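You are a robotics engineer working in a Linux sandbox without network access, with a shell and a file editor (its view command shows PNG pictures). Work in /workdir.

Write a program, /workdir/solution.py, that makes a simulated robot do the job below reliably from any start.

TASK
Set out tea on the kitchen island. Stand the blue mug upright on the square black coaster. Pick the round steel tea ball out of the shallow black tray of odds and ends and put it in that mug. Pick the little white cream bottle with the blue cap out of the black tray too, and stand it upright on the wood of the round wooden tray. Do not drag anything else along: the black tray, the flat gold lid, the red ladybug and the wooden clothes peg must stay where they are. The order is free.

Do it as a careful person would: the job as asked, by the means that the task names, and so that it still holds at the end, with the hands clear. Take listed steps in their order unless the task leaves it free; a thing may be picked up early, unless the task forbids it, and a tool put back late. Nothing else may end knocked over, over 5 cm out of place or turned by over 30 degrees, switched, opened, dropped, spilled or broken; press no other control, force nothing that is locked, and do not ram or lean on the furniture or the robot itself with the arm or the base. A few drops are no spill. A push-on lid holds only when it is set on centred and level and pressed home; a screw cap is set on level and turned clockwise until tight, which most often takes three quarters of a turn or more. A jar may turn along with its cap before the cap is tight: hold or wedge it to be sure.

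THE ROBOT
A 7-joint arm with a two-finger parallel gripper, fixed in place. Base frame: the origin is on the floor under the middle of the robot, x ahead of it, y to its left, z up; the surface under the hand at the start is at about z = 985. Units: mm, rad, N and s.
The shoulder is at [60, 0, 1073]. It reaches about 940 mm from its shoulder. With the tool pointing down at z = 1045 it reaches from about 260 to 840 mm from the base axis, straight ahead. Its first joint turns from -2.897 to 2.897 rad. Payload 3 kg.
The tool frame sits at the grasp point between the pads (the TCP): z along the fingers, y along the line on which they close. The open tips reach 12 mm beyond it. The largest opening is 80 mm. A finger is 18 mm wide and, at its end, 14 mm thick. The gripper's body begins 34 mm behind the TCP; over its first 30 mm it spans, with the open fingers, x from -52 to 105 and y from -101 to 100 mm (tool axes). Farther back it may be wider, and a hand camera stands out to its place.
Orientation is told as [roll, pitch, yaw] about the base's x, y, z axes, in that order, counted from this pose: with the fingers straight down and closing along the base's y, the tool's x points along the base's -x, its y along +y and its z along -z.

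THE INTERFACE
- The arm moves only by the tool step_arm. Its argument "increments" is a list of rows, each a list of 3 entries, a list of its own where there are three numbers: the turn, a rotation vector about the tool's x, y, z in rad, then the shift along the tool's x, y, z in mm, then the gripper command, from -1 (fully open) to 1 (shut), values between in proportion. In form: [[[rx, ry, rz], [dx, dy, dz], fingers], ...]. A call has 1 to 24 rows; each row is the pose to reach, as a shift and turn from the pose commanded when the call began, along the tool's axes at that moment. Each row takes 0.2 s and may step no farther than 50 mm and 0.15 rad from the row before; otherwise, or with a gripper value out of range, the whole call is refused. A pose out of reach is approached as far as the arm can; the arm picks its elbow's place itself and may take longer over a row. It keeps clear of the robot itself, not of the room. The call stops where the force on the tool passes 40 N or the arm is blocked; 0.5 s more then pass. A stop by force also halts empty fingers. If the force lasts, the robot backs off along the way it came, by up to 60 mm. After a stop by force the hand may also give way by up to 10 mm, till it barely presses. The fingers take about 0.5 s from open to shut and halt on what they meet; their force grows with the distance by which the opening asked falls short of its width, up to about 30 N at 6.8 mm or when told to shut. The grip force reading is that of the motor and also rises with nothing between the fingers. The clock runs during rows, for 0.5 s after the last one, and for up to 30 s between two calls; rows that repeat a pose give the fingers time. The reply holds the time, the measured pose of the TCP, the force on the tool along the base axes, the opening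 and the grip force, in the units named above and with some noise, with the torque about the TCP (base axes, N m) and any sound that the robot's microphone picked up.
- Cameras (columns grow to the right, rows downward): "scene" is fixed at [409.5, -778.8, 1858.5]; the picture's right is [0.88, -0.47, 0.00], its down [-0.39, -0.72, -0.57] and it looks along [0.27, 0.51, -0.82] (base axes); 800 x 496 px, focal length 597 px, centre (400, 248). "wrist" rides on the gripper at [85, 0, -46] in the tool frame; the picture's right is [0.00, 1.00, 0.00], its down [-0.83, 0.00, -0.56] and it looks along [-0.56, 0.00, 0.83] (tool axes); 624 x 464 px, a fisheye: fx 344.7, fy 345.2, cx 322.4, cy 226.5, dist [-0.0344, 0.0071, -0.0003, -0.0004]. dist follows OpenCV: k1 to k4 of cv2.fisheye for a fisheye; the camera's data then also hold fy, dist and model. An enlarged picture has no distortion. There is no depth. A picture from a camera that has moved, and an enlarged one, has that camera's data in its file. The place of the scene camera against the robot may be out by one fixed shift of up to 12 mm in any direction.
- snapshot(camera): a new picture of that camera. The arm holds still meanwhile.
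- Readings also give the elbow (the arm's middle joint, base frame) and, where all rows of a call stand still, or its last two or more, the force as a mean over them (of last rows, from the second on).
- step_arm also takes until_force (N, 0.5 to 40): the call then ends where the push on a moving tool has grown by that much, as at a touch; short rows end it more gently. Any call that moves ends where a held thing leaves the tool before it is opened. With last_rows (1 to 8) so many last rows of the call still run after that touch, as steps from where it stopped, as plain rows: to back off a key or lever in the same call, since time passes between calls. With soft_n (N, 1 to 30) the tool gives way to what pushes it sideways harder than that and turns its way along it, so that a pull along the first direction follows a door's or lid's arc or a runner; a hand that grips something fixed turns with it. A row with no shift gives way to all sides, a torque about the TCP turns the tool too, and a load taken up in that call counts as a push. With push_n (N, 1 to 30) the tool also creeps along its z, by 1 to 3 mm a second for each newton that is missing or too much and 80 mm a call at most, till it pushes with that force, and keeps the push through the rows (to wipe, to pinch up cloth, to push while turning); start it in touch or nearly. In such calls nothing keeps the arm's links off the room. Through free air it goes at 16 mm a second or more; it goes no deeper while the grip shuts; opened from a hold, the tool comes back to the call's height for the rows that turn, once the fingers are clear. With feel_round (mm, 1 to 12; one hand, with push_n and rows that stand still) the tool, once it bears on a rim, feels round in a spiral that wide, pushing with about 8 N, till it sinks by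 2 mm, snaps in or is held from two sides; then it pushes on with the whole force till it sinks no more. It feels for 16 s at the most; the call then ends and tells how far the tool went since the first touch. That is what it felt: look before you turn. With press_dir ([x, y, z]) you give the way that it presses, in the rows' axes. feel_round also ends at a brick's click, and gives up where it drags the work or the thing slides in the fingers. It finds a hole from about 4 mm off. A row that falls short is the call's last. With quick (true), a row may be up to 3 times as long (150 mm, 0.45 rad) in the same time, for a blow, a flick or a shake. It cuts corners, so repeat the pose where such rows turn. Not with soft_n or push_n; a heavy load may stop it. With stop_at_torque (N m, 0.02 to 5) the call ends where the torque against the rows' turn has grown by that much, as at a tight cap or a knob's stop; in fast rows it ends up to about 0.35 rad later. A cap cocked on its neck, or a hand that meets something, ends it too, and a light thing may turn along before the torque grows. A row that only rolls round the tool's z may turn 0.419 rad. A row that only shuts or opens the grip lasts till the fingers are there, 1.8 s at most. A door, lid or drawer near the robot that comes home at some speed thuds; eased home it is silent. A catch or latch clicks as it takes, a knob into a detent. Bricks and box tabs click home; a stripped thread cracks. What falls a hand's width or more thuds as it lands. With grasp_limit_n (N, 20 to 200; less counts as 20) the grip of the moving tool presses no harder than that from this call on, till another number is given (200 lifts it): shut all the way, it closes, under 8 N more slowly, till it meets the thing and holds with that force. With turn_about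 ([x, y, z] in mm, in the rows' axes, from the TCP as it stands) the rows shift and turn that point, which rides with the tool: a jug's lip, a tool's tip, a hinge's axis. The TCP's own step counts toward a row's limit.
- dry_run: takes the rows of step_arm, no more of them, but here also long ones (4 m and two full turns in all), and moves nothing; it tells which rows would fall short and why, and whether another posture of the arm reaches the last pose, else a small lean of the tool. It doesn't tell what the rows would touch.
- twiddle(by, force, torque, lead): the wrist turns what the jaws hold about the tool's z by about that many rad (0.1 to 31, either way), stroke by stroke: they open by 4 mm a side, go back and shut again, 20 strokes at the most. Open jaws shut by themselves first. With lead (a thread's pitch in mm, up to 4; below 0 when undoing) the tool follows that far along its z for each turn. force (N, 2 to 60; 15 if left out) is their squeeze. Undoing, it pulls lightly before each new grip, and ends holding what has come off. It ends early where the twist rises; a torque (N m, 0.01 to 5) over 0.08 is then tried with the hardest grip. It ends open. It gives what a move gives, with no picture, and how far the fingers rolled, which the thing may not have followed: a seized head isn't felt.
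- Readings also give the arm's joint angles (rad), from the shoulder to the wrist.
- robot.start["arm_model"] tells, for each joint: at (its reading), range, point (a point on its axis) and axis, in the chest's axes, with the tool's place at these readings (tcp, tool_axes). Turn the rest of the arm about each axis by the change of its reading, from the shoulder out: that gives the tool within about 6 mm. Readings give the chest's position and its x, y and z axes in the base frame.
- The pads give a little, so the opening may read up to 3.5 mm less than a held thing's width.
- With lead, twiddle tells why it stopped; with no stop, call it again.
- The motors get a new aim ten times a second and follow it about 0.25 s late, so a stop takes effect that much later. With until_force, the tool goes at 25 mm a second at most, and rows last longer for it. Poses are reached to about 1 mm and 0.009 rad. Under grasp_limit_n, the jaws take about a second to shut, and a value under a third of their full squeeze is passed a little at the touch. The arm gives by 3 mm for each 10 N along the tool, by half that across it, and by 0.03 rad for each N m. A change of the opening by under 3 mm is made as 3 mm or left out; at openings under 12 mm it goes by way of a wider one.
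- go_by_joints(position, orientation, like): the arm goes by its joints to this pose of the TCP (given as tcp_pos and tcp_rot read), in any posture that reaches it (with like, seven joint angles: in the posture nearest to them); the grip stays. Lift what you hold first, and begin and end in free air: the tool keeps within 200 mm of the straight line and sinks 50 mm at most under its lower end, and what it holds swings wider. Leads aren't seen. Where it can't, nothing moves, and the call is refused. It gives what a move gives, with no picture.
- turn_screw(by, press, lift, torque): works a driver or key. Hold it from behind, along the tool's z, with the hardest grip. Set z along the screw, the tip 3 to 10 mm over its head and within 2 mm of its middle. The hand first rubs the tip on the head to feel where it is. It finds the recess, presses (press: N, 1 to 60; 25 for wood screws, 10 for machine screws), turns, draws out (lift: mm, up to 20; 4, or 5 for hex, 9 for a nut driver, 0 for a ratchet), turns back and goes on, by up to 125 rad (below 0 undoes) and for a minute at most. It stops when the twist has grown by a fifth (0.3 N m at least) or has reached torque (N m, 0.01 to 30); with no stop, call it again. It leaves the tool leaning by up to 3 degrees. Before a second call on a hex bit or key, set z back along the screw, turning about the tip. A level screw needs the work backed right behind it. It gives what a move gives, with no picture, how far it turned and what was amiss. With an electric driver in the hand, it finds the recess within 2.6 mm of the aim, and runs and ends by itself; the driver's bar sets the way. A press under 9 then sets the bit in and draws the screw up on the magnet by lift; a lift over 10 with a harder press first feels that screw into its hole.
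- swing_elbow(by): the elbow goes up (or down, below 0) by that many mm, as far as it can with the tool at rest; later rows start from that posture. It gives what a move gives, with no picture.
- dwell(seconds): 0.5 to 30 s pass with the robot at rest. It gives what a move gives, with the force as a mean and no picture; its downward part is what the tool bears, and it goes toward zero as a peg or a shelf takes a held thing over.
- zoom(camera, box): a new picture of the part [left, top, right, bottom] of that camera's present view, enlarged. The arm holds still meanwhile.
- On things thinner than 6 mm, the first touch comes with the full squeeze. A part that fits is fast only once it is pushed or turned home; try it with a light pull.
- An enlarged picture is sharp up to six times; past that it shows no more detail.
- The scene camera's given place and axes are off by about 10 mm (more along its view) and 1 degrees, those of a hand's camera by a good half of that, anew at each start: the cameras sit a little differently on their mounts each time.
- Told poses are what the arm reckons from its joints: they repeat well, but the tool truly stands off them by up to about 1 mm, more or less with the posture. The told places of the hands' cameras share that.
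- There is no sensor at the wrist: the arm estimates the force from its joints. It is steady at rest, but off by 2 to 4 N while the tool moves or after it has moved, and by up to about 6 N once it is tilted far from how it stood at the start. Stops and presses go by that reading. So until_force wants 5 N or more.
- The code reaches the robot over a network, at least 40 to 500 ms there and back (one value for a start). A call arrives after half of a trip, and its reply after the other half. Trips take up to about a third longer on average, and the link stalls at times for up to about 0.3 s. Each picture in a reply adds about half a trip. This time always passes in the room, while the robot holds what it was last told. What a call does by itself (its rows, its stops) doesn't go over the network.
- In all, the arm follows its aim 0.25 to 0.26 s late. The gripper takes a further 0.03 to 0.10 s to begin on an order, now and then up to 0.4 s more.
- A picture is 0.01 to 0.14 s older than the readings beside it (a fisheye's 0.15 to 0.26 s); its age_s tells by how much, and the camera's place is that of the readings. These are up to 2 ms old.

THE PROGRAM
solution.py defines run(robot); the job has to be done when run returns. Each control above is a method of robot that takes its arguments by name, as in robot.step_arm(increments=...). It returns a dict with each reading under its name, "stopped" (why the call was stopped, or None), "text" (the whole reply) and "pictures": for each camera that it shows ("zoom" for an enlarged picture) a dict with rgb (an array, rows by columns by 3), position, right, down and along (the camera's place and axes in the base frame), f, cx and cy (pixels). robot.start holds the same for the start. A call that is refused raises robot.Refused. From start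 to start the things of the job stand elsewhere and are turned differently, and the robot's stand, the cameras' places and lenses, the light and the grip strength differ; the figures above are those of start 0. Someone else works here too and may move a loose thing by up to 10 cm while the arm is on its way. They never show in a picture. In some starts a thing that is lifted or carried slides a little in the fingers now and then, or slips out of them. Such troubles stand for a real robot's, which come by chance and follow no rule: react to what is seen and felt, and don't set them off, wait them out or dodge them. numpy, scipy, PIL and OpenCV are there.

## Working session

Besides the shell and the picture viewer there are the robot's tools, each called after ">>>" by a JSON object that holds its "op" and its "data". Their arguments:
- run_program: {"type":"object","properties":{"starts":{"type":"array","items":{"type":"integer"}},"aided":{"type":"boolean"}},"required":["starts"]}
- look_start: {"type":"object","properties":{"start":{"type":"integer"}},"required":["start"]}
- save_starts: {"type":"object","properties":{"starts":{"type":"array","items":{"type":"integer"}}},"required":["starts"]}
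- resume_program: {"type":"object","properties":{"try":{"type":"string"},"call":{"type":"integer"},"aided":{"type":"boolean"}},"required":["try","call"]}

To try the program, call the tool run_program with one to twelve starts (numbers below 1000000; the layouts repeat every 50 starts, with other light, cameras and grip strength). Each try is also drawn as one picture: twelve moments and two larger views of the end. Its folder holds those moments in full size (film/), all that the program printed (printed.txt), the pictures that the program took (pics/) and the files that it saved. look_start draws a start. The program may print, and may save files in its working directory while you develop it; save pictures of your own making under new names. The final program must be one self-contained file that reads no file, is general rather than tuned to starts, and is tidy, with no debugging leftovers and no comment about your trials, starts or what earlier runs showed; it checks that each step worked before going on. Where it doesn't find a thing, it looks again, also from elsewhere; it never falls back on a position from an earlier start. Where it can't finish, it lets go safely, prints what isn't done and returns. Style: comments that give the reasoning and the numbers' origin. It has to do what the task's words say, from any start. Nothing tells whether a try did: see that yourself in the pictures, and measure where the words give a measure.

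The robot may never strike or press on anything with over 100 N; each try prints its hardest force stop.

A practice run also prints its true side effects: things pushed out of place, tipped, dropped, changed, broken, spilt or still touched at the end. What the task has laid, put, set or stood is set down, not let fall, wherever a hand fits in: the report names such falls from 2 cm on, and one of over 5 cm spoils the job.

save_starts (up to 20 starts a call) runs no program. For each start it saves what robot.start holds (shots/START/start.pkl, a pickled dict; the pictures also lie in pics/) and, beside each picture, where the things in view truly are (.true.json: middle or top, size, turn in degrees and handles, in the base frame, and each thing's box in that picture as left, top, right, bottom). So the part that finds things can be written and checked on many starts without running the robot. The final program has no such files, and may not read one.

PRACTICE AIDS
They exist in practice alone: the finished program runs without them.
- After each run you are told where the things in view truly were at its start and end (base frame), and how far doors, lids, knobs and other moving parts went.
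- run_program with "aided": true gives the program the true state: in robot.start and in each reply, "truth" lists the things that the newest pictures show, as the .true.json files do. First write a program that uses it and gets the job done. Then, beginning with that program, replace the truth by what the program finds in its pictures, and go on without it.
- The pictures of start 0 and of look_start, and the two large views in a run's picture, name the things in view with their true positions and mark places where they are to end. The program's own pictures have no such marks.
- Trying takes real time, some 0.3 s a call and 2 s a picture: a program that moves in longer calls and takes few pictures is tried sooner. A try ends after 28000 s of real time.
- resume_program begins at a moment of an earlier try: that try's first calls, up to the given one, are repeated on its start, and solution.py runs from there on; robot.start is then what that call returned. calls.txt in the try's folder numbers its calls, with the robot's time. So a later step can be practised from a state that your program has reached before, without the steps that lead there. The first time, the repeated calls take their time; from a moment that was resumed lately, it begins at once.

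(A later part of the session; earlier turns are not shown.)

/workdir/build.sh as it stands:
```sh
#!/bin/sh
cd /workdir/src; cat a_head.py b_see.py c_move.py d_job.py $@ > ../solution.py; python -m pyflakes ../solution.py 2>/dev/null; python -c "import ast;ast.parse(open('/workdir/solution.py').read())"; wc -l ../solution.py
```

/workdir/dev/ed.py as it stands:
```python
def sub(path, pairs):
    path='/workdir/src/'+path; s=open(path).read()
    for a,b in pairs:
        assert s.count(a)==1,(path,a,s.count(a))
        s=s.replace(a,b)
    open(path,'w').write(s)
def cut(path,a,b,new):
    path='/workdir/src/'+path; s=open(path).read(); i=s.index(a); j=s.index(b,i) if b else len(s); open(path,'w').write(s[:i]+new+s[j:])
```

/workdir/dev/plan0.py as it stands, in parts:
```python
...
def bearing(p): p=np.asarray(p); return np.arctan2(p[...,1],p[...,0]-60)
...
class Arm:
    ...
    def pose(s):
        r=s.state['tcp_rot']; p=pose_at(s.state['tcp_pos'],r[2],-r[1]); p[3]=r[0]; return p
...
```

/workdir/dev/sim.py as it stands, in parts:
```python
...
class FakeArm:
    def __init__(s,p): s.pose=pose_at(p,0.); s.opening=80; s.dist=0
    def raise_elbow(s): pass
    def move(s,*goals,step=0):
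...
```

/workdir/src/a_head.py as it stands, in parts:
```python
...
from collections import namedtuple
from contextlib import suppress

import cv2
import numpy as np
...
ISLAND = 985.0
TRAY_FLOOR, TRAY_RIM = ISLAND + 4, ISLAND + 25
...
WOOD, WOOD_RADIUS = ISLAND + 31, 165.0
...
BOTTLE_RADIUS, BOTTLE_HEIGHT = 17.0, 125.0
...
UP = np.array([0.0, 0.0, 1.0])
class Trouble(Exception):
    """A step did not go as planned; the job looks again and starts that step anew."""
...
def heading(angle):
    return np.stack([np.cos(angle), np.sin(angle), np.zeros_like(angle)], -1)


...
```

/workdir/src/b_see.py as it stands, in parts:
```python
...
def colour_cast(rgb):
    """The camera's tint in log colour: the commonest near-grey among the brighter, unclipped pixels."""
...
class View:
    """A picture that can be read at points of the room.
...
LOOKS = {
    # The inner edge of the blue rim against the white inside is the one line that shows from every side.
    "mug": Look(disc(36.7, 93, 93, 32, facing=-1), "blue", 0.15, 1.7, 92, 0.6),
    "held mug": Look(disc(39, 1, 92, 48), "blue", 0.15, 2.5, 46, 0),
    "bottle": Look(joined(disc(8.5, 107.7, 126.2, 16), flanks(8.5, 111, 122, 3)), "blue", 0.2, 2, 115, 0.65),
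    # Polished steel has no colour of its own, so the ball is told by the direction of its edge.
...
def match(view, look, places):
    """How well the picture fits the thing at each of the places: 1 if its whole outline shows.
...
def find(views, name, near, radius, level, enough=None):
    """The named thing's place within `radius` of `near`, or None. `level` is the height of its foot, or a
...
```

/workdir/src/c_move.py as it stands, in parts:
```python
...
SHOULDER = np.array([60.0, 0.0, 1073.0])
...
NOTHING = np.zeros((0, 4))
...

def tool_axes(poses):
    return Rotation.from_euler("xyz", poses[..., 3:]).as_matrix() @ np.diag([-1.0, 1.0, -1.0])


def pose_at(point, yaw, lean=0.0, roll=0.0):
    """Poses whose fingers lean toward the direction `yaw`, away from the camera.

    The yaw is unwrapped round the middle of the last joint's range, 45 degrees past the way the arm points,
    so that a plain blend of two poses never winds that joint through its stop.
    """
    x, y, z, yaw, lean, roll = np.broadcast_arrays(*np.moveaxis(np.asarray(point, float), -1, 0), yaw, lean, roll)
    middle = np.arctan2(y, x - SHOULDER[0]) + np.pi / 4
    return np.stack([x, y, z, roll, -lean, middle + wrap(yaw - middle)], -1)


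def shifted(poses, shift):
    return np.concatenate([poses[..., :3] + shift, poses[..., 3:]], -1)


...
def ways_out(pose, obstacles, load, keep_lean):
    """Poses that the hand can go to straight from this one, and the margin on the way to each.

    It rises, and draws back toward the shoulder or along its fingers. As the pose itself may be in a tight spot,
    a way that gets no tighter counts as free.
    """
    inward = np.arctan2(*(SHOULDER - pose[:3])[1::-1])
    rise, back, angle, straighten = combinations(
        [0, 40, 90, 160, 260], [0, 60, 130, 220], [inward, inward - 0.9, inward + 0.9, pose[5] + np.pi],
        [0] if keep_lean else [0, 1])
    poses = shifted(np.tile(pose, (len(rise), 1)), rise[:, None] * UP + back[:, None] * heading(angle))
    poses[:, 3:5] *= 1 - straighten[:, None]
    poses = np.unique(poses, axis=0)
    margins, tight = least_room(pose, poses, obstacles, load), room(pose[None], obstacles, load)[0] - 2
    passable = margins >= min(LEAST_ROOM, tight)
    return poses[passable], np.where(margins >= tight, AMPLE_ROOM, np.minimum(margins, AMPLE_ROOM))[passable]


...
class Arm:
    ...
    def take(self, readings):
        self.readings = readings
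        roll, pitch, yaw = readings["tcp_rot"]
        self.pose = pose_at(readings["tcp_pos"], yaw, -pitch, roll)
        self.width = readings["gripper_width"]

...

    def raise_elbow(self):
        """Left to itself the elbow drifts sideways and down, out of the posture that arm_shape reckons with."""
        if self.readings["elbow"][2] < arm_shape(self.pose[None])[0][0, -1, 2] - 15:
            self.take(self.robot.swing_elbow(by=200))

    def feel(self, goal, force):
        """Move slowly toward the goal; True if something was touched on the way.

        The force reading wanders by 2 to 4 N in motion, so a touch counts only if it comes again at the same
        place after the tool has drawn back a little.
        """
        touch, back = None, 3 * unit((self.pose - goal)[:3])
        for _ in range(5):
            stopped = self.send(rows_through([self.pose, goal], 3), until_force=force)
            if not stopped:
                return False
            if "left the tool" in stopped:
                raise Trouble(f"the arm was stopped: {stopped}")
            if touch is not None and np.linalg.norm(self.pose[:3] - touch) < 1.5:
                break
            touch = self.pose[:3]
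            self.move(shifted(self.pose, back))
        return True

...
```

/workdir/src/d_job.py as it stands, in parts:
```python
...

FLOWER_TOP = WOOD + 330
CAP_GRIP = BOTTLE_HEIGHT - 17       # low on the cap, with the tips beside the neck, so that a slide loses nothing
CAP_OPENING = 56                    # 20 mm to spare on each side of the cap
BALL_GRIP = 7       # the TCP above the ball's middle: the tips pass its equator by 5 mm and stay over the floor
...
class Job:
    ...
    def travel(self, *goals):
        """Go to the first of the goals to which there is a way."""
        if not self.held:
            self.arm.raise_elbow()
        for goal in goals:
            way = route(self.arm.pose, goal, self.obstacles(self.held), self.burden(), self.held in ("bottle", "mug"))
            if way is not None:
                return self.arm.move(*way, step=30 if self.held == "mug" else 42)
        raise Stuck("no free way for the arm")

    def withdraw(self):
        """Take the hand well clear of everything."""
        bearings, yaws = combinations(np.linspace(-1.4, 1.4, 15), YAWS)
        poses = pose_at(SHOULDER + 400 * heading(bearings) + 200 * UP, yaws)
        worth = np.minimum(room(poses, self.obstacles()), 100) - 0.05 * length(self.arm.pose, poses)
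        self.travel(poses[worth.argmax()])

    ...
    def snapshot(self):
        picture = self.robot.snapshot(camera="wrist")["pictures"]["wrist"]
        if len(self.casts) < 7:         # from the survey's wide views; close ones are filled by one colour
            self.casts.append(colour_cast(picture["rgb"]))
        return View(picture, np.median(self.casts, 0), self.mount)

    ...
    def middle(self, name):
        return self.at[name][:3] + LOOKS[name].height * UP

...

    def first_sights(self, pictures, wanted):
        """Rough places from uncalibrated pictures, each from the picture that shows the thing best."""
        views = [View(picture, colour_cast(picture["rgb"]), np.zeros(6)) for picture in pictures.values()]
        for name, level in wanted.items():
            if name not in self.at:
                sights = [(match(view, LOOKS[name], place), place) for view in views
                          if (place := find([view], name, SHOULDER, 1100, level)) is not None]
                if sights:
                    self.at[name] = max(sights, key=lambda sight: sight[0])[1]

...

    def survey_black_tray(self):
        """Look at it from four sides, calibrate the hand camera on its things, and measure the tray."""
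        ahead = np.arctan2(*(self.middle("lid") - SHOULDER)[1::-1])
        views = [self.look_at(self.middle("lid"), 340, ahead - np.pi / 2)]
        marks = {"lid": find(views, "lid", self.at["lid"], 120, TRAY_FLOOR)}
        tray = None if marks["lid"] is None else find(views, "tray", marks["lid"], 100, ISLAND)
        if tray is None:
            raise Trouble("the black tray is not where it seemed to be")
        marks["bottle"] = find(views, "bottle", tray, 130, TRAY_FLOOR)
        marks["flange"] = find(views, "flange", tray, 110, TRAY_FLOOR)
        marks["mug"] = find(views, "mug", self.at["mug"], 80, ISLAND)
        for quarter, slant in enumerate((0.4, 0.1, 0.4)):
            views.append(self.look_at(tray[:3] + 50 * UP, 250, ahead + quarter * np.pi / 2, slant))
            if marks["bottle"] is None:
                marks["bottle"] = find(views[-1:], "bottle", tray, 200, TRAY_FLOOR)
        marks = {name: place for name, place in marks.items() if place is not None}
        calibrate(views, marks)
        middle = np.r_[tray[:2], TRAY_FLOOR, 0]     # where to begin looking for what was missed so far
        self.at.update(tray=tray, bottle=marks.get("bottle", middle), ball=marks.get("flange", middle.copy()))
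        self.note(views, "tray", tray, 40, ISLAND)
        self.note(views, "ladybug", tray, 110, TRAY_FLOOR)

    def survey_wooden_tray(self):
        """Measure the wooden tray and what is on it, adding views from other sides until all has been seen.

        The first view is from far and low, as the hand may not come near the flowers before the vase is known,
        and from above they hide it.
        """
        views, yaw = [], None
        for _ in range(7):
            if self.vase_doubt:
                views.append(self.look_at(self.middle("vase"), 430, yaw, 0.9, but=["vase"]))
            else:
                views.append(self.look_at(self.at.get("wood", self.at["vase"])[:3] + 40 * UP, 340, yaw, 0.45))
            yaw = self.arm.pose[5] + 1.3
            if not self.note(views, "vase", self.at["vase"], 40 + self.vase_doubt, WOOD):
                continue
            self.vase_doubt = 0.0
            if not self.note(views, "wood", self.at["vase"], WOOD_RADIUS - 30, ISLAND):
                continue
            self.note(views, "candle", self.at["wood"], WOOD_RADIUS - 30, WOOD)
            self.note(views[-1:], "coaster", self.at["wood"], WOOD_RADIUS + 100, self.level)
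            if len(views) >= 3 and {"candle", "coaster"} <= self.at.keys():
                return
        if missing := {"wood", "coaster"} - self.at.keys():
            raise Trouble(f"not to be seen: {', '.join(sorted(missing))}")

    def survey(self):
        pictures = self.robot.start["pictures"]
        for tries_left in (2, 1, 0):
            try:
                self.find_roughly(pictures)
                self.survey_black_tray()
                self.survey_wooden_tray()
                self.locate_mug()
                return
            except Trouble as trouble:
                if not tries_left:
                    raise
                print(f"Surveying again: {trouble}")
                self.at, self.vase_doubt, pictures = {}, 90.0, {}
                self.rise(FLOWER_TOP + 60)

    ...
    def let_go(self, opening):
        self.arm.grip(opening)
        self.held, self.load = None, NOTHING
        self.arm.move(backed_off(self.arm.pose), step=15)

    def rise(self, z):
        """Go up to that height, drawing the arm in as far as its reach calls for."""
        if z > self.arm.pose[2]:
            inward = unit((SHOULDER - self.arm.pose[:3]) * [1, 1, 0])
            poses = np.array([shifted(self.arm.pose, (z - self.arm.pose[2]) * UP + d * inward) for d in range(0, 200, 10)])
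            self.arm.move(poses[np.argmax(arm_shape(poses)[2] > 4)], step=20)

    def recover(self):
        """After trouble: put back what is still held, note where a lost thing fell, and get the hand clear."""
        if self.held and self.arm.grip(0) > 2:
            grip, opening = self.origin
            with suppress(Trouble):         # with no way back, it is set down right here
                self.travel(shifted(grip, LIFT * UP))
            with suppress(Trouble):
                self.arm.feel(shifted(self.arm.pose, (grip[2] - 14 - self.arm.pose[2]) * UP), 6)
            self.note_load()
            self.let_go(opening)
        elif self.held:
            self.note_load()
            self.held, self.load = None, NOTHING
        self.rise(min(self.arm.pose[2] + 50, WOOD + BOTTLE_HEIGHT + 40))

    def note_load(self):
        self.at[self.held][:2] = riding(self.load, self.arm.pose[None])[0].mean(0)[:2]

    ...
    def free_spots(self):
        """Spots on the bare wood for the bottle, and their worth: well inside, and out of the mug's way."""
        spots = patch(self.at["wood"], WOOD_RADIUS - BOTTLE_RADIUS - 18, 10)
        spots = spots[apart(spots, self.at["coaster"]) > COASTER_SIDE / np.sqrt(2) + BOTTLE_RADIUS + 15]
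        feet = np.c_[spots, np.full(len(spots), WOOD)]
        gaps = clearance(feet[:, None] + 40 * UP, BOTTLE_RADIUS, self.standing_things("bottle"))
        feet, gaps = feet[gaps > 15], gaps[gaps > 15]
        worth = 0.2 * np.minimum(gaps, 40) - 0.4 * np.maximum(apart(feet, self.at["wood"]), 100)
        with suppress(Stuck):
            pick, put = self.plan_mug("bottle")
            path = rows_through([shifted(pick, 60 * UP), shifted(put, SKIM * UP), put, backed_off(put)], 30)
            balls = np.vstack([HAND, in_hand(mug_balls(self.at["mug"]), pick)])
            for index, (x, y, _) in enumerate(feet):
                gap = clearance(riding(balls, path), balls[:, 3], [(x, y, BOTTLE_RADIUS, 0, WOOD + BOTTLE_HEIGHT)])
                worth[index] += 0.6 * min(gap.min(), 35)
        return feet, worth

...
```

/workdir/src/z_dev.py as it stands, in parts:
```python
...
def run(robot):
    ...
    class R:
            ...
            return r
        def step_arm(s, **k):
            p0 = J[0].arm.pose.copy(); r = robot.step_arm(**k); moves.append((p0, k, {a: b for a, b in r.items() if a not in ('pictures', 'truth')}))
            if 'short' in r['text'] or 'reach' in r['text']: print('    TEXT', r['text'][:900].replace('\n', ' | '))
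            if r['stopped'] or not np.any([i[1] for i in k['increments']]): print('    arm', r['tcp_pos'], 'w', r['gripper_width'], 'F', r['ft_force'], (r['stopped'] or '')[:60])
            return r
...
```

View /workdir/runs/024_start103/pics/000_scene.png

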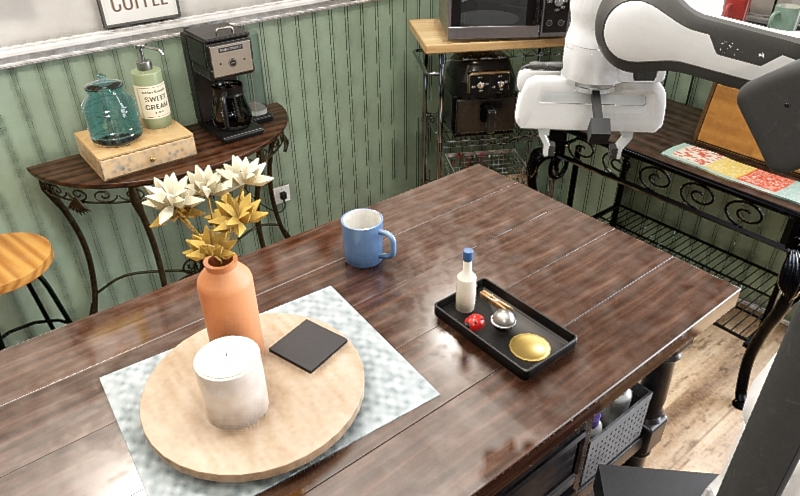

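```bash
cd /workdir/dev; cat ed.py; python - <<'E'
from ed import *
cut('d_job.py','    def first_sights(self, pictures, wanted):','    def survey_black_tray(self):','''    def sweep(self):
        """Pictures from above the flowers, to either side in turn; that also takes the arm out of the scene's way."""
        ahead = bearing(np.array(self.robot.start["tcp_pos"]))
        for turn in ahead + np.array([0, 0.6, -0.6, 1.2, -1.2]):
            self.travel(pose_at(ALOFT + 400 * heading(turn), turn))
            yield [self.robot.snapshot(camera=camera)["pictures"][camera] for camera in ("wrist", "scene")]

    def find_roughly(self, first_pictures):
        """Find the lid (for the black tray), the vase (for the wooden one) and the mug, in uncalibrated pictures.

        The room's clutter can match by up to 0.7, so the search goes on till each has been seen better than that.
        """
        levels = {"lid": TRAY_FLOOR, "vase": WOOD, "mug": ISLAND}
        places, scores = {}, dict.fromkeys(levels, 0.0)
        for pictures in chain([first_pictures], self.sweep()):
            views = [View(picture, colour_cast(picture["rgb"]), np.zeros(6)) for picture in pictures]
            for name, view in product([name for name in levels if scores[name] < 0.8], views):
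                place = find([view], name, SHOULDER, 1100, levels[name])
                if place is not None and (score := match(view, LOOKS[name], place)) > scores[name]:
                    places[name], scores[name] = place, score
            if min(scores.values()) >= 0.8:
                break
        if missing := levels.keys() - places.keys():
            raise Trouble(f"not to be seen: {', '.join(sorted(missing))}")
        self.at.update(places)

''')
sub('d_job.py',[
('''        pictures = self.robot.start["pictures"]
        for tries_left''','''        pictures = self.robot.start["pictures"].values()
        for tries_left'''),
('self.at, self.vase_doubt, pictures = {}, 90.0, {}','self.at, self.vase_doubt, pictures = {}, 90.0, []'),
('''        ahead = np.arctan2(*(self.middle("lid") - SHOULDER)[1::-1])
''','''        ahead = bearing(self.middle("lid"))
'''),
('''                continue
            self.vase_doubt = 0.0
''','''                if len(views) == 3:
                    break
                continue
            self.vase_doubt = 0.0
'''),
('''FLOWER_TOP = WOOD + 330
''','''FLOWER_TOP = WOOD + 330
ALOFT = np.r_[SHOULDER[:2], FLOWER_TOP + 90]        # over the shoulder, at a height where the hand meets nothing
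'''),
('''        """Go to the first of the goals to which there is a way."""
        if not self.held:
            self.arm.raise_elbow()
        for goal in goals:''','''        """Go to the first of the goals to which there is a way, mending the arm's posture first where need be."""
        if self.arm.is_twisted() and not self.held:
            with suppress(Trouble, self.robot.Refused):
                self.withdraw()
                self.arm.untwist()
        self.go(*goals)

    def go(self, *goals):
        for goal in goals:'''),
('''        poses = pose_at(SHOULDER + 400 * heading(bearings) + 200 * UP, yaws)
''','''        poses = pose_at(ALOFT + 400 * heading(bearings), yaws)
'''),
('        self.travel(poses[worth.argmax()])','        self.go(poses[worth.argmax()])'),
('''            poses = np.array([shifted(self.arm.pose, (z - self.arm.pose[2]) * UP + d * inward) for d in range(0, 200, 10)])
''','''            above = shifted(self.arm.pose, (z - self.arm.pose[2]) * UP)
            poses = np.array([shifted(above, back * inward) for back in range(0, 200, 10)])
'''),
('''            self.note_load()
            self.let_go(opening)
        elif self.held:
            self.note_load()
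            self.held, self.load = None, NOTHING
        self.rise(min(self.arm.pose[2] + 50, WOOD + BOTTLE_HEIGHT + 40))
''','''            self.note_load()
            with suppress(Trouble):
                self.let_go(opening)
        elif self.held:
            self.note_load()
        self.held, self.load = None, NOTHING
        with suppress(Trouble):
            self.rise(min(self.arm.pose[2] + 50, WOOD + BOTTLE_HEIGHT + 40))
'''),
])
cut('c_move.py','    def raise_elbow(self):','    def feel(self','''    def is_twisted(self):
        """Left to itself the upper arm rolls ever farther: the elbow leaves the place that arm_shape reckons with,
        and at last the shoulder turns over and meets its stop."""
        return abs(self.readings["joint angles"][2]) > 0.8

    def untwist(self):
        """Bring the upper arm's roll back to nought. The hand swings out by some 100 mm and returns."""
        like = [float(bearing(self.pose)), 0, 0, self.readings["joint angles"][3], 0, *self.readings["joint angles"][5:]]
        self.take(self.robot.go_by_joints(
            position=self.readings["tcp_pos"], orientation=self.readings["tcp_rot"], like=like))

''')
sub('c_move.py',[
('''def tool_axes(poses):''','''def bearing(point):
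    """The way that the arm points to reach it."""
    return np.arctan2(point[..., 1] - SHOULDER[1], point[..., 0] - SHOULDER[0])


def tool_axes(poses):'''),
('''    middle = np.arctan2(y, x - SHOULDER[0]) + np.pi / 4
''','''    middle = bearing(np.stack([x, y], -1)) + np.pi / 4
'''),
('''    inward = np.arctan2(*(SHOULDER - pose[:3])[1::-1])
''','''    inward = bearing(pose) + np.pi
'''),
])
sub('a_head.py',[('from contextlib import suppress\n','from contextlib import suppress\nfrom itertools import chain, product\n')])
E
sed -i 's/    def raise_elbow(s): pass/    def is_twisted(s): return False/' sim.py; OMP_NUM_THREADS=1 python sim.py 0 60; cd ..; ./build.sh z_dev.py
```

```text
def sub(path, pairs):
    path='/workdir/src/'+path; s=open(path).read()
    for a,b in pairs:
        assert s.count(a)==1,(path,a,s.count(a))
        s=s.replace(a,b)
    open(path,'w').write(s)
def cut(path,a,b,new):
    path='/workdir/src/'+path; s=open(path).read(); i=s.index(a); j=s.index(b,i) if b else len(s); open(path,'w').write(s[:i]+new+s[j:])
60 of 60
1357 ../solution.py
```

```bash
cd /workdir/dev; python - <<'E'
from ed import *
sub('d_job.py',[('''            self.travel(pose_at(ALOFT + 400 * heading(turn), turn))
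''','''            with suppress(Stuck):
                self.travel(pose_at(ALOFT + 400 * heading(turn), turn))
''')])
sub('z_dev.py',[('''        def step_arm(s, **k):''','''        def go_by_joints(s, **k):
            q = J[0].arm.readings['joint angles']
            try: r = robot.go_by_joints(**k)
            except robot.Refused as e: print('UNTWIST refused', q, e); raise
            print('UNTWIST', q, '->', r['joint angles'], r['tcp_pos'], r['stopped']); return r
        def step_arm(s, **k):''')])
E
cd ..; ./build.sh z_dev.py; cat dev/summ.py
```

```text
1363 ../solution.py
import sys,glob,re,pickle,numpy as np
for d in sorted(glob.glob(f'/workdir/runs/{sys.argv[1]}_start*'),key=lambda s:int(s.split('start')[-1])):
    t=open(d+'/out.txt').read().split('\n'); log=pickle.load(open(d+'/log.pkl','rb')); T=log[-1][2]; at=log[-1][5]
    out=d.split('/')[-1]+' pics %d'%len(log)
    if {'mug','coaster','ball','bottle','wood'}<=T.keys(): out+=' mug %.1f tilt %d z %d | ball %.0f z %d | bottle r %.0f z %d tilt %d |'%(np.hypot(*(T['mug']-T['coaster'])[:2]),T['mug'][4],T['mug'][2],np.hypot(*(T['ball']-T['mug'])[:2]),T['ball'][2]-T['mug'][2],np.hypot(*(T['bottle']-T['wood'])[:2]),T['bottle'][2],T['bottle'][4])
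    for n in('vase','candle'):
        if n in T and n in at: out+=' %s %.0f'%(n,np.hypot(*(T[n][:2]-at[n][:2])))
    print(out,[l for l in t if l.startswith(('Tea','Not'))])
    for i,l in enumerate(t):
        show=l.startswith(('The ','Trou','Surv','Stop','Trace')) or 'Error' in l or 'TEXT' in l or ('~' in l and 'ball' not in l and int(l.split()[-1])>4)
        if l.startswith('REL'):
            m=re.search(r'\[(.*)\] tilt (\d+)',l); show=not m or np.abs(np.array(m[1].split(),float)).max()>4 or (int(m[2])>4 and 'ball' not in l)
        if l.startswith('Trou'): l=l.replace('the arm was stopped: stopped in','').split('; the comm')[0]+' <'+[x for x in t[:i] if x.startswith(('#','REL'))][-1][:40]
        if show: print('      ',l[:150])
```

>>> {"op": "run_program", "data": {"starts": [119,114,103,116,154,156,162,152,110,157], "aided": true}}

```text
start 119: the program ran to its end; ended at 222 s after 95 calls; force stops 0; side effects: none; picture: runs/027_start119/film.png
truly, at the start (base frame, mm): mug middle [884.0, -335.0, 1031.0], turned -125.0 degrees; slate coaster middle [646.0, 33.0, 1020.0], turned 16.0 degrees; tea ball middle [500.0, -263.0, 1009.0], turned 0.0 degrees; miniature bottle middle [583.0, -253.0, 1051.0], turned 0.0 degrees; wooden turntable tray middle [631.0, 138.0, 1002.0], turned -4.0 degrees; canning lid middle [438.0, -263.0, 990.0], turned 0.0 degrees; ladybug magnet middle [540.0, -235.0, 998.0], turned 0.0 degrees; clothes peg middle [555.0, -303.0, 994.0], turned 0.0 degrees; black drip tray middle [500.0, -263.0, 997.0], turned 0.0 degrees
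truly, at the end (base frame, mm): mug middle [644.0, 15.0, 1070.0], turned -94.0 degrees; slate coaster middle [646.0, 33.0, 1020.0], turned 16.0 degrees; tea ball middle [643.0, 31.0, 1048.0], turned 60.0 degrees; miniature bottle middle [510.0, 179.0, 1078.0], turned 0.0 degrees; wooden turntable tray middle [632.0, 138.0, 1002.0], turned -4.0 degrees; canning lid middle [438.0, -263.0, 990.0], turned 0.0 degrees; ladybug magnet middle [540.0, -235.0, 998.0], turned 0.0 degrees; clothes peg middle [555.0, -303.0, 994.0], turned 0.0 degrees; black drip tray middle [500.0, -263.0, 997.0], turned 0.0 degrees; dried flower bunch middle [701.0, 128.0, 1182.0], turned -4.0 degrees; jar candle middle [604.0, 180.0, 1063.0], turned -4.0 degrees; orange vase middle [701.0, 128.0, 1107.0], turned -4.0 degrees

start 114: the program ran to its end; ended at 235 s after 98 calls; force stops 0; side effects: none; picture: runs/027_start114/film.png
truly, at the start (base frame, mm): mug middle [503.0, 131.0, 1031.0], turned 122.0 degrees; slate coaster middle [519.0, 525.0, 1020.0], turned -29.0 degrees; tea ball middle [206.0, 419.0, 1009.0], turned -45.0 degrees; miniature bottle middle [272.0, 367.0, 1051.0], turned -45.0 degrees; wooden turntable tray middle [583.0, 609.0, 1002.0], turned -49.0 degrees; canning lid middle [163.0, 462.0, 990.0], turned -45.0 degrees; ladybug magnet middle [255.0, 410.0, 998.0], turned -45.0 degrees; clothes peg middle [217.0, 351.0, 994.0], turned -45.0 degrees; black drip tray middle [206.0, 419.0, 997.0], turned -45.0 degrees; dried flower bunch middle [625.0, 553.0, 1182.0], turned -49.0 degrees
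truly, at the end (base frame, mm): mug middle [510.0, 540.0, 1070.0], turned 123.0 degrees; slate coaster middle [519.0, 525.0, 1020.0], turned -29.0 degrees; tea ball middle [530.0, 531.0, 1048.0], turned -15.0 degrees; miniature bottle middle [492.0, 648.0, 1078.0], turned -45.0 degrees; wooden turntable tray middle [583.0, 609.0, 1002.0], turned -49.0 degrees; canning lid middle [163.0, 462.0, 990.0], turned -45.0 degrees; ladybug magnet middle [255.0, 410.0, 998.0], turned -45.0 degrees; clothes peg middle [217.0, 351.0, 994.0], turned -45.0 degrees; black drip tray middle [206.0, 419.0, 997.0], turned -45.0 degrees; dried flower bunch middle [625.0, 553.0, 1182.0], turned -49.0 degrees

start 103: the program ran to its end; ended at 152 s after 31 calls; force stops 0; side effects: none; picture: runs/027_start103/film.png
truly, at the start (base frame, mm): mug middle [420.0, 663.0, 1031.0], turned -115.0 degrees; slate coaster middle [124.0, 719.0, 1020.0], turned 61.0 degrees; tea ball middle [230.0, 407.0, 1009.0], turned 45.0 degrees; miniature bottle middle [282.0, 472.0, 1051.0], turned 45.0 degrees; wooden turntable tray middle [40.0, 783.0, 1002.0], turned 41.0 degrees; canning lid middle [186.0, 363.0, 990.0], turned 45.0 degrees; ladybug magnet middle [238.0, 455.0, 998.0], turned 45.0 degrees; clothes peg middle [297.0, 417.0, 994.0], turned 45.0 degrees; black drip tray middle [230.0, 407.0, 997.0], turned 45.0 degrees
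truly, at the end (base frame, mm): mug middle [420.0, 663.0, 1031.0], turned -115.0 degrees; slate coaster middle [124.0, 719.0, 1020.0], turned 61.0 degrees; tea ball middle [230.0, 407.0, 1009.0], turned 45.0 degrees; miniature bottle middle [282.0, 472.0, 1051.0], turned 45.0 degrees; wooden turntable tray middle [40.0, 783.0, 1002.0], turned 41.0 degrees; canning lid middle [186.0, 363.0, 990.0], turned 45.0 degrees; ladybug magnet middle [238.0, 455.0, 998.0], turned 45.0 degrees; clothes peg middle [297.0, 417.0, 994.0], turned 45.0 degrees; black drip tray middle [230.0, 407.0, 997.0], turned 45.0 degrees

start 116: the program ran to its end; ended at 387 s after 161 calls; force stops 0; side effects: none; picture: runs/027_start116/film.png
truly, at the start (base frame, mm): mug middle [144.0, 347.0, 1031.0], turned 108.0 degrees; slate coaster middle [610.0, 220.0, 1020.0], turned -119.0 degrees; tea ball middle [504.0, 532.0, 1009.0], turned -135.0 degrees; miniature bottle middle [453.0, 467.0, 1051.0], turned -135.0 degrees; wooden turntable tray middle [695.0, 156.0, 1002.0], turned -139.0 degrees; canning lid middle [548.0, 576.0, 990.0], turned -135.0 degrees; ladybug magnet middle [496.0, 484.0, 998.0], turned -135.0 degrees; clothes peg middle [437.0, 522.0, 994.0], turned -135.0 degrees; black drip tray middle [504.0, 532.0, 997.0], turned -135.0 degrees; dried flower bunch middle [638.0, 114.0, 1182.0], turned -139.0 degrees; orange vase middle [638.0, 114.0, 1107.0], turned -139.0 degrees; jar candle middle [743.0, 146.0, 1063.0], turned -139.0 degrees
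truly, at the end (base frame, mm): mug middle [614.0, 239.0, 1070.0], turned 80.0 degrees; slate coaster middle [611.0, 219.0, 1020.0], turned -119.0 degrees; tea ball middle [611.0, 219.0, 1050.0], turned -165.0 degrees; miniature bottle middle [736.0, 48.0, 1078.0], turned -135.0 degrees; wooden turntable tray middle [695.0, 156.0, 1002.0], turned -139.0 degrees; canning lid middle [548.0, 576.0, 990.0], turned -135.0 degrees; ladybug magnet middle [496.0, 484.0, 998.0], turned -135.0 degrees; clothes peg middle [437.0, 522.0, 994.0], turned -135.0 degrees; black drip tray middle [504.0, 532.0, 997.0], turned -135.0 degrees; dried flower bunch middle [638.0, 114.0, 1182.0], turned -139.0 degrees; orange vase middle [638.0, 114.0, 1107.0], turned -139.0 degrees

start 154: the program ran to its end; ended at 218 s after 102 calls; force stops 0; side effects: none; picture: runs/027_start154/film.png
truly, at the start (base frame, mm): mug middle [821.0, 71.0, 1031.0], turned 115.0 degrees; slate coaster middle [596.0, 329.0, 1020.0], turned 16.0 degrees; tea ball middle [450.0, 33.0, 1009.0], turned 0.0 degrees; miniature bottle middle [533.0, 43.0, 1051.0], turned 0.0 degrees; wooden turntable tray middle [581.0, 434.0, 1002.0], turned -4.0 degrees; canning lid middle [388.0, 33.0, 990.0], turned 0.0 degrees; ladybug magnet middle [490.0, 61.0, 998.0], turned 0.0 degrees; clothes peg middle [505.0, -7.0, 994.0], turned 0.0 degrees; black drip tray middle [450.0, 33.0, 997.0], turned 0.0 degrees; jar candle middle [554.0, 476.0, 1063.0], turned -4.0 degrees; dried flower bunch middle [651.0, 424.0, 1182.0], turned -4.0 degrees
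truly, at the end (base frame, mm): mug middle [588.0, 347.0, 1070.0], turned 117.0 degrees; slate coaster middle [596.0, 330.0, 1020.0], turned 16.0 degrees; tea ball middle [602.0, 325.0, 1050.0], turned -5.0 degrees; miniature bottle middle [480.0, 395.0, 1078.0], turned 0.0 degrees; wooden turntable tray middle [581.0, 434.0, 1002.0], turned -4.0 degrees; canning lid middle [388.0, 33.0, 990.0], turned 0.0 degrees; ladybug magnet middle [490.0, 61.0, 998.0], turned 0.0 degrees; clothes peg middle [505.0, -7.0, 994.0], turned 0.0 degrees; black drip tray middle [450.0, 33.0, 997.0], turned 0.0 degrees; dried flower bunch middle [651.0, 424.0, 1182.0], turned -4.0 degrees
truly, parts that move: right island drawer slides from 0 (shut) to 360 (open) mm: 0 at the start, 0 to 0 on the way, 0 at the end

start 156: the program ran to its end; ended at 420 s after 180 calls; force stops 0; side effects: none; picture: runs/027_start156/film.png
truly, at the start (base frame, mm): mug middle [564.0, 371.0, 1031.0], turned 31.0 degrees; slate coaster middle [142.0, 604.0, 1020.0], turned 61.0 degrees; tea ball middle [248.0, 291.0, 1009.0], turned 45.0 degrees; miniature bottle middle [300.0, 356.0, 1051.0], turned 45.0 degrees; wooden turntable tray middle [58.0, 667.0, 1002.0], turned 41.0 degrees; canning lid middle [204.0, 247.0, 990.0], turned 45.0 degrees; ladybug magnet middle [257.0, 339.0, 998.0], turned 45.0 degrees; clothes peg middle [315.0, 301.0, 994.0], turned 45.0 degrees; black drip tray middle [248.0, 291.0, 997.0], turned 45.0 degrees
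truly, at the end (base frame, mm): mug middle [155.0, 617.0, 1070.0], turned 50.0 degrees; slate coaster middle [142.0, 603.0, 1020.0], turned 61.0 degrees; tea ball middle [147.0, 600.0, 1047.0], turned 26.0 degrees; miniature bottle middle [7.0, 566.0, 1078.0], turned 49.0 degrees; wooden turntable tray middle [58.0, 667.0, 1002.0], turned 41.0 degrees; canning lid middle [204.0, 247.0, 990.0], turned 45.0 degrees; ladybug magnet middle [257.0, 339.0, 998.0], turned 45.0 degrees; clothes peg middle [315.0, 301.0, 994.0], turned 45.0 degrees; black drip tray middle [248.0, 291.0, 997.0], turned 45.0 degrees; dried flower bunch middle [114.0, 709.0, 1182.0], turned 41.0 degrees
truly, parts that move: right island drawer slides from 0 (shut) to 360 (open) mm: 0 at the start, 0 to 0 on the way, 0 at the end

start 162: the program ran to its end; ended at 221 s after 95 calls; force stops 0; side effects: none; picture: runs/027_start162/film.png
truly, at the start (base frame, mm): mug middle [837.0, -302.0, 1031.0], turned 17.0 degrees; slate coaster middle [596.0, 138.0, 1020.0], turned 16.0 degrees; tea ball middle [450.0, -158.0, 1009.0], turned 0.0 degrees; miniature bottle middle [533.0, -148.0, 1051.0], turned 0.0 degrees; wooden turntable tray middle [581.0, 243.0, 1002.0], turned -4.0 degrees; canning lid middle [388.0, -158.0, 990.0], turned 0.0 degrees; ladybug magnet middle [490.0, -130.0, 998.0], turned 0.0 degrees; clothes peg middle [505.0, -198.0, 994.0], turned 0.0 degrees; black drip tray middle [450.0, -158.0, 997.0], turned 0.0 degrees; dried flower bunch middle [651.0, 233.0, 1182.0], turned -4.0 degrees; jar candle middle [554.0, 285.0, 1063.0], turned -4.0 degrees; orange vase middle [651.0, 233.0, 1107.0], turned -4.0 degrees
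truly, at the end (base frame, mm): mug middle [591.0, 155.0, 1070.0], turned 99.0 degrees; slate coaster middle [596.0, 138.0, 1020.0], turned 16.0 degrees; tea ball middle [592.0, 149.0, 1050.0], turned 79.0 degrees; miniature bottle middle [481.0, 203.0, 1078.0], turned 0.0 degrees; wooden turntable tray middle [581.0, 243.0, 1002.0], turned -4.0 degrees; canning lid middle [388.0, -158.0, 990.0], turned 0.0 degrees; ladybug magnet middle [490.0, -130.0, 998.0], turned 0.0 degrees; clothes peg middle [505.0, -198.0, 994.0], turned 0.0 degrees; black drip tray middle [450.0, -158.0, 997.0], turned 0.0 degrees; dried flower bunch middle [651.0, 233.0, 1182.0], turned -4.0 degrees

start 152: the program ran to its end; ended at 203 s after 91 calls; force stops 0; side effects: none; picture: runs/027_start152/film.png
truly, at the start (base frame, mm): mug middle [343.0, 526.0, 1031.0], turned -154.0 degrees; slate coaster middle [138.0, 599.0, 1020.0], turned 61.0 degrees; tea ball middle [244.0, 286.0, 1009.0], turned 45.0 degrees; miniature bottle middle [296.0, 352.0, 1051.0], turned 45.0 degrees; wooden turntable tray middle [54.0, 663.0, 1002.0], turned 41.0 degrees; canning lid middle [200.0, 242.0, 990.0], turned 45.0 degrees; ladybug magnet middle [253.0, 334.0, 998.0], turned 45.0 degrees; clothes peg middle [311.0, 297.0, 994.0], turned 45.0 degrees; black drip tray middle [244.0, 286.0, 997.0], turned 45.0 degrees; dried flower bunch middle [110.0, 705.0, 1182.0], turned 41.0 degrees; orange vase middle [110.0, 705.0, 1107.0], turned 41.0 degrees; jar candle middle [5.0, 673.0, 1063.0], turned 41.0 degrees
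truly, at the end (base frame, mm): mug middle [123.0, 592.0, 1070.0], turned -155.0 degrees; slate coaster middle [138.0, 599.0, 1020.0], turned 61.0 degrees; tea ball middle [140.0, 602.0, 1050.0], turned 44.0 degrees; miniature bottle middle [5.0, 563.0, 1078.0], turned 45.0 degrees; wooden turntable tray middle [54.0, 663.0, 1002.0], turned 41.0 degrees; canning lid middle [200.0, 242.0, 990.0], turned 45.0 degrees; ladybug magnet middle [253.0, 334.0, 998.0], turned 45.0 degrees; clothes peg middle [311.0, 297.0, 994.0], turned 45.0 degrees; black drip tray middle [244.0, 286.0, 997.0], turned 45.0 degrees; dried flower bunch middle [110.0, 705.0, 1182.0], turned 41.0 degrees

start 110: the program ran to its end; ended at 225 s after 98 calls; force stops 0; side effects: none; picture: runs/027_start110/film.png
truly, at the start (base frame, mm): mug middle [576.0, 703.0, 1031.0], turned -90.0 degrees; slate coaster middle [336.0, 798.0, 1020.0], turned 61.0 degrees; tea ball middle [443.0, 485.0, 1009.0], turned 45.0 degrees; miniature bottle middle [494.0, 551.0, 1051.0], turned 45.0 degrees; wooden turntable tray middle [252.0, 861.0, 1002.0], turned 41.0 degrees; canning lid middle [399.0, 441.0, 990.0], turned 45.0 degrees; ladybug magnet middle [451.0, 533.0, 998.0], turned 45.0 degrees; clothes peg middle [510.0, 496.0, 994.0], turned 45.0 degrees; black drip tray middle [443.0, 485.0, 997.0], turned 45.0 degrees
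truly, at the end (base frame, mm): mug middle [348.0, 785.0, 1070.0], turned -48.0 degrees; slate coaster middle [337.0, 798.0, 1020.0], turned 61.0 degrees; miniature bottle middle [204.0, 771.0, 1078.0], turned 45.0 degrees; wooden turntable tray middle [252.0, 861.0, 1002.0], turned 41.0 degrees; canning lid middle [399.0, 441.0, 990.0], turned 45.0 degrees; ladybug magnet middle [451.0, 533.0, 998.0], turned 45.0 degrees; clothes peg middle [510.0, 496.0, 994.0], turned 45.0 degrees; black drip tray middle [443.0, 485.0, 997.0], turned 45.0 degrees

start 157: the program ran to its end; ended at 72 s after 15 calls; force stops 0; side effects: none; picture: runs/027_start157/film.png
truly, at the start (base frame, mm): mug middle [583.0, -229.0, 1031.0], turned -158.0 degrees; slate coaster middle [596.0, 213.0, 1020.0], turned 16.0 degrees; tea ball middle [450.0, -83.0, 1009.0], turned 0.0 degrees; miniature bottle middle [533.0, -73.0, 1051.0], turned 0.0 degrees; wooden turntable tray middle [581.0, 318.0, 1002.0], turned -4.0 degrees; canning lid middle [388.0, -83.0, 990.0], turned 0.0 degrees; ladybug magnet middle [490.0, -55.0, 998.0], turned 0.0 degrees; clothes peg middle [505.0, -123.0, 994.0], turned 0.0 degrees; black drip tray middle [450.0, -83.0, 997.0], turned 0.0 degrees
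truly, at the end (base frame, mm): mug middle [583.0, -229.0, 1031.0], turned -158.0 degrees; slate coaster middle [596.0, 213.0, 1020.0], turned 16.0 degrees; tea ball middle [450.0, -83.0, 1009.0], turned 0.0 degrees; miniature bottle middle [533.0, -73.0, 1051.0], turned 0.0 degrees; wooden turntable tray middle [581.0, 318.0, 1002.0], turned -4.0 degrees; canning lid middle [388.0, -83.0, 990.0], turned 0.0 degrees; ladybug magnet middle [490.0, -55.0, 998.0], turned 0.0 degrees; clothes peg middle [505.0, -123.0, 994.0], turned 0.0 degrees; black drip tray middle [450.0, -83.0, 997.0], turned 0.0 degrees
```

```bash
cd /workdir; python dev/summ.py 027; grep -h UNTW runs/027_*/out.txt | cut -c1-190; echo; cut -c1-160 runs/027_start103/out.txt | head -50; echo; cut -c1-160 runs/027_start157/out.txt | head -50
```

```text
027_start103 pics 18 mug 306.6 tilt 0 z 985 | ball 338 z 4 | bottle r 394 z 989 tilt 0 | ['Not done: the bottle on the wooden tray; the tea ball in the mug; the mug on the coaster.']
           TEXT time_s: 55.8 | tcp_pos: [-20.9, 316.9, 1499.6] | tcp_rot: [-0.002, 0.0, 2.201] | ft_force: [-1.4, -0.4, -1.5] | wrist_torque: [0.04, 0.0, 0.0
       Surveying again: the arm fell short of its aim
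           TEXT time_s: 101.9 | tcp_pos: [-20.0, 316.0, 1501.9] | tcp_rot: [0.0, -0.002, 2.203] | ft_force: [-0.9, 0.3, -1.1] | wrist_torque: [-0.21, 0.0, -0
       Surveying again: the arm fell short of its aim
           TEXT time_s: 148.8 | tcp_pos: [-20.2, 316.6, 1498.6] | tcp_rot: [-0.004, 0.005, 2.201] | ft_force: [-1.2, 0.5, 0.0] | wrist_torque: [-0.02, -0.2, 
       Stopping: the arm fell short of its aim
027_start110 pics 33 mug 2.5 tilt 0 z 1024 | ball 5 z 4 | bottle r 102 z 1016 tilt 0 | vase 2 candle 1 ['Tea is set out.']
027_start114 pics 31 mug 2.1 tilt 0 z 1024 | ball 12 z 4 | bottle r 99 z 1016 tilt 0 | vase 1 candle 1 ['Tea is set out.']
027_start116 pics 58 mug 0.9 tilt 0 z 1024 | ball 1 z 6 | bottle r 116 z 1016 tilt 0 | vase 0 candle 2 ['Tea is set out.']
       Trouble: the bottle is no longer where it was <#17 confirm<set_bottle<achieve [ 454.  4
       Trouble: the bottle is no longer where it was <#19 confirm<set_bottle<achieve [ 455.  4
       Trouble: the bottle is no longer where it was <#21 confirm<set_bottle<achieve [ 455.  4
       Trouble: the bottle is no longer where it was <#23 confirm<set_bottle<achieve [ 455.  4
       Trouble: the bottle is no longer where it was <#25 confirm<set_bottle<achieve [ 454.  4
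       Trouble: the bottle is no longer where it was <#27 confirm<set_bottle<achieve [ 454.  4
       Trouble: the bottle is no longer where it was <#29 confirm<set_bottle<achieve [ 455.  4
       Trouble: the bottle is no longer where it was <#31 confirm<set_bottle<achieve [ 454.  4
       Trouble: the bottle is no longer where it was <#33 confirm<set_bottle<achieve [ 455.  4
027_start119 pics 31 mug 1.6 tilt 0 z 1024 | ball 4 z 4 | bottle r 129 z 1016 tilt 0 | vase 1 candle 2 ['Tea is set out.']
027_start152 pics 31 mug 2.9 tilt 0 z 1024 | ball 2 z 6 | bottle r 111 z 1016 tilt 0 | vase 1 candle 3 ['Tea is set out.']
027_start154 pics 31 mug 0.9 tilt 0 z 1024 | ball 7 z 6 | bottle r 108 z 1016 tilt 0 | vase 1 candle 1 ['Tea is set out.']
027_start156 pics 65 mug 1.0 tilt 0 z 1024 | ball 5 z 3 | bottle r 113 z 1016 tilt 0 | vase 3 candle 1 ['Tea is set out.']
       Trouble:  row 5: the held thing left the tool <#9 confirm<set_bottle<achieve [ 302.  35
       Trouble:  row 5: the held thing left the tool <#17 confirm<put_ball_in<achieve [ 248.  
       Trouble: the ball is no longer where it was <#22 confirm<put_ball_in<achieve [ 241.  
       Trouble: the ball is not to be seen <#32 look_at<locate<ball_is_in [ 172.  30
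       Trouble: the ball is not to be seen <#51 look_at<locate<ball_is_in [ 298.  53
       REL #60 ball lifted lean -0 w 34.4 [1. 1. 5.] tilt 128
027_start157 pics 7 mug 434.7 tilt 0 z 985 | ball 205 z 4 | bottle r 394 z 989 tilt 0 | ['Not done: the bottle on the wooden tray; the tea ball in the mug; the mug on the coaster.']
       Surveying again: the black tray is not where it seemed to be
       Surveying again: the black tray is not where it seemed to be
       Stopping: the black tray is not where it seemed to be
027_start162 pics 31 mug 3.0 tilt 0 z 1024 | ball 13 z 6 | bottle r 108 z 1016 tilt 0 | vase 2 candle 2 ['Tea is set out.']
UNTWIST [-0.906, 0.459, 2.377, 1.367, -0.368, 2.082, 0.986] -> [1.3, -0.278, -0.218, 1.395, -0.068, 2.004, 0.709] [275.3, 334.9, 1433.0] None
UNTWIST [0.04, -0.351, 0.656, 1.356, 0.236, 2.054, -1.838] -> [0.962, -0.251, 0.031, 1.367, 0.005, 2.019, -1.62] [275.2, 335.9, 1436.2] None
UNTWIST [-0.942, 0.417, 2.372, 1.34, -0.33, 2.087, -2.183] -> [1.246, -0.246, -0.182, 1.353, -0.051, 2.033, -2.443] [276.0, 337.1, 1436.1] None
UNTWIST [0.749, -0.344, -0.653, 1.351, -0.229, 2.056, -1.382] -> [-0.202, -0.246, 0.0, 1.361, 0.0, 2.025, -1.6] [452.1, -79.8, 1436.0] None
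UNTWIST [-1.08, -0.386, 0.712, 1.354, 0.284, 2.066, -0.96] -> [-0.106, -0.251, 0.077, 1.37, 0.024, 2.019, -0.717] [459.6, -0.4, 1434.5] None
UNTWIST [1.81, -0.628, -0.836, 1.312, -0.572, 2.197, -1.03] -> [0.578, -0.258, -0.278, 1.358, -0.079, 2.026, -1.477] [452.5, 80.3, 1436.5] None
UNTWIST [0.653, -0.284, 0.394, 1.37, 0.119, 2.023, -1.707] -> [1.218, -0.255, -0.01, 1.374, -0.009, 2.014, -1.59] [205.0, 372.6, 1435.1] None
UNTWIST [1.178, -0.49, -0.826, 1.326, -0.419, 2.126, -2.086] -> [-0.021, -0.246, -0.133, 1.356, -0.035, 2.03, -2.436] [452.1, -78.8, 1435.9] None

    find lid 0.96 err [7.1 4.  0. ] 
    find lid 0.52 err [-2.  -4.7  0. ] NO
    find vase 0.66 [1001. -136. 1016.] 
    find vase 0.36 [ 972.  -95. 1016.] NO
    find mug 0.71 err [-6.9  3.9  0. ] 
    find mug 0.70 err [-3.5 -3.7  0. ] 
#0 find_roughly<survey<run [ 276.  336. 1436.] [ 0.  0. 57.] t 14.9
#1 find_roughly<survey<run [ 276.  336. 1436.] [ 0.  0. 57.] t 14.9
    find vase 0.91 [  96.  823. 1016.] 
    find vase 0.51 [ 166.  860. 1016.] NO
    find mug 0.77 err [-3.5 -3.4  0. ] 
    find mug 0.70 err [-7.1  4.1  0. ] 
#2 find_roughly<survey<run [  48.  400. 1435.] [-0.  0. 92.] t 28.7
#3 find_roughly<survey<run [  48.  400. 1435.] [-0.  0. 92.] t 28.7
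    find mug 0.73 err [-5.1 -2.1  0. ] 
    find mug 0.70 err [-7.1  4.   0. ] 
#4 find_roughly<survey<run [ 428.  154. 1435.] [ 0.  0. 23.] t 42.1
#5 find_roughly<survey<run [ 428.  154. 1435.] [ 0.  0. 23.] t 42.1
    find mug 0.70 err [-2.7 -4.7  0. ] 
    find mug 0.68 err [-7.1  4.3  0. ] 
    TEXT time_s: 55.8 | tcp_pos: [-20.9, 316.9, 1499.6] | tcp_rot: [-0.002, 0.0, 2.201] | ft_force: [-1.4, -0.4, -1.5] | wrist_torque: [0.04, 0.0, 0.05] | gripp
Surveying again: the arm fell short of its aim
#6 find_roughly<survey<run [ 277.  336. 1435.] [ 0.  0. 57.] t 60.3
#7 find_roughly<survey<run [ 277.  336. 1435.] [ 0.  0. 57.] t 60.3
    find lid 0.98 err [-0.4 -0.2  0. ] 
    find lid 0.93 err [7.2 4.  0. ] 
    find vase 0.91 [  96.  823. 1016.] 
    find vase 0.52 [ 167.  860. 1016.] NO
    find mug 0.73 err [-2.2 -2.2  0. ] 
    find mug 0.70 err [-7.   4.2  0. ] 
#8 find_roughly<survey<run [  48.  401. 1435.] [-0.  0. 91.] t 74.5
#9 find_roughly<survey<run [  48.  401. 1435.] [-0.  0. 91.] t 74.5
    find mug 0.69 err [-5.4 -1.8  0. ] 
    find mug 0.70 err [-7.   4.1  0. ] 
#10 find_roughly<survey<run [ 431.  156. 1435.] [ 0. -0. 23.] t 87.6
#11 find_roughly<survey<run [ 431.  156. 1435.] [ 0. -0. 23.] t 87.6
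    find mug 0.65 err [-3.3 -4.6  0. ] 
    find mug 0.69 err [-7.2  4.2  0. ] 
    TEXT time_s: 101.9 | tcp_pos: [-20.0, 316.0, 1501.9] | tcp_rot: [0.0, -0.002, 2.203] | ft_force: [-0.9, 0.3, -1.1] | wrist_torque: [-0.21, 0.0, -0.05] | gri
Surveying again: the arm fell short of its aim
#12 find_roughly<survey<run [ 276.  336. 1435.] [ 0.  0. 57.] t 106.8
#13 find_roughly<survey<run [ 276.  336. 1435.] [ 0.  0. 57.] t 106.8
    find lid 1.00 err [-0.5 -0.1  0. ] 
    find lid 0.93 err [7.1 4.  0. ] 
    find vase 0.92 [  96.  823. 1016.] 
    find vase 0.52 [ 166.  860. 1016.] NO
    find mug 0.78 err [-2.5 -3.1  0. ] 
    find mug 0.70 err [-7.1  4.2  0. ] 
#14 find_roughly<survey<run [  48.  400. 1436.] [-0.  0. 92.] t 121.1
#15 find_roughly<survey<run [  48.  400. 1436.] [-0.  0. 92.] t 121.1

    find lid 1.00 err [ 1.7 -6.1  0. ] 
    find lid 1.00 err [-8.1  2.9  0. ] 
    find vase 0.96 [ 652.  308. 1016.] 
    find vase 0.87 [ 653.  318. 1016.] 
    find mug 1.00 err [ 2.7 -7.   0. ] 
    find mug 0.99 err [ 0. -5.  0.] 
#0 look_at<survey_black_tray<survey [ 368. -147. 1250.] [   0.   30. -110.] t 17.1
    find lid 1.00 err [3.7 3.2 0. ] 
    find tray 0.33 err [1.8 6.  0. ] NO
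Surveying again: the black tray is not where it seemed to be
#1 find_roughly<survey<run [ 440. -126. 1436.] [ -0.   0. -19.] t 25.6
#2 find_roughly<survey<run [ 440. -126. 1436.] [ -0.   0. -19.] t 25.6
    find lid 0.89 err [-9.5  7.7  0. ] 
    find lid 1.00 err [ 1.7 -6.1  0. ] 
    find vase 0.49 [ 650.  320. 1016.] NO
    find vase 0.96 [ 652.  308. 1016.] 
    find mug 1.00 err [-4.5  0.3  0. ] 
    find mug 1.00 err [ 2.7 -6.9  0. ] 
#3 look_at<survey_black_tray<survey [ 369. -147. 1250.] [  -0.   30. -110.] t 43.1
    find lid 1.00 err [4.  3.2 0. ] 
    find tray 0.31 err [2.1 6.  0. ] NO
Surveying again: the black tray is not where it seemed to be
#4 find_roughly<survey<run [ 439. -127. 1436.] [  0.  -0. -19.] t 51.6
#5 find_roughly<survey<run [ 439. -127. 1436.] [  0.  -0. -19.] t 51.6
    find lid 0.98 err [-9.6  7.1  0. ] 
    find lid 1.00 err [ 1.6 -6.1  0. ] 
    find vase 0.52 [ 651.  320. 1016.] NO
    find vase 0.96 [ 652.  308. 1016.] 
    find mug 0.99 err [-4.7  0.   0. ] 
    find mug 1.00 err [ 2.7 -6.9  0. ] 
#6 look_at<survey_black_tray<survey [ 368. -148. 1251.] [   0.   30. -110.] t 68.0
    find lid 1.00 err [3.8 3.2 0. ] 
    find tray 0.32 err [1.9 6.  0. ] NO
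Stopping: the black tray is not where it seemed to be
Not done: the bottle on the wooden tray; the tea ball in the mug; the mug on the coaster.
cpu 39 mount [0. 0. 0. 0. 0. 0.]
```

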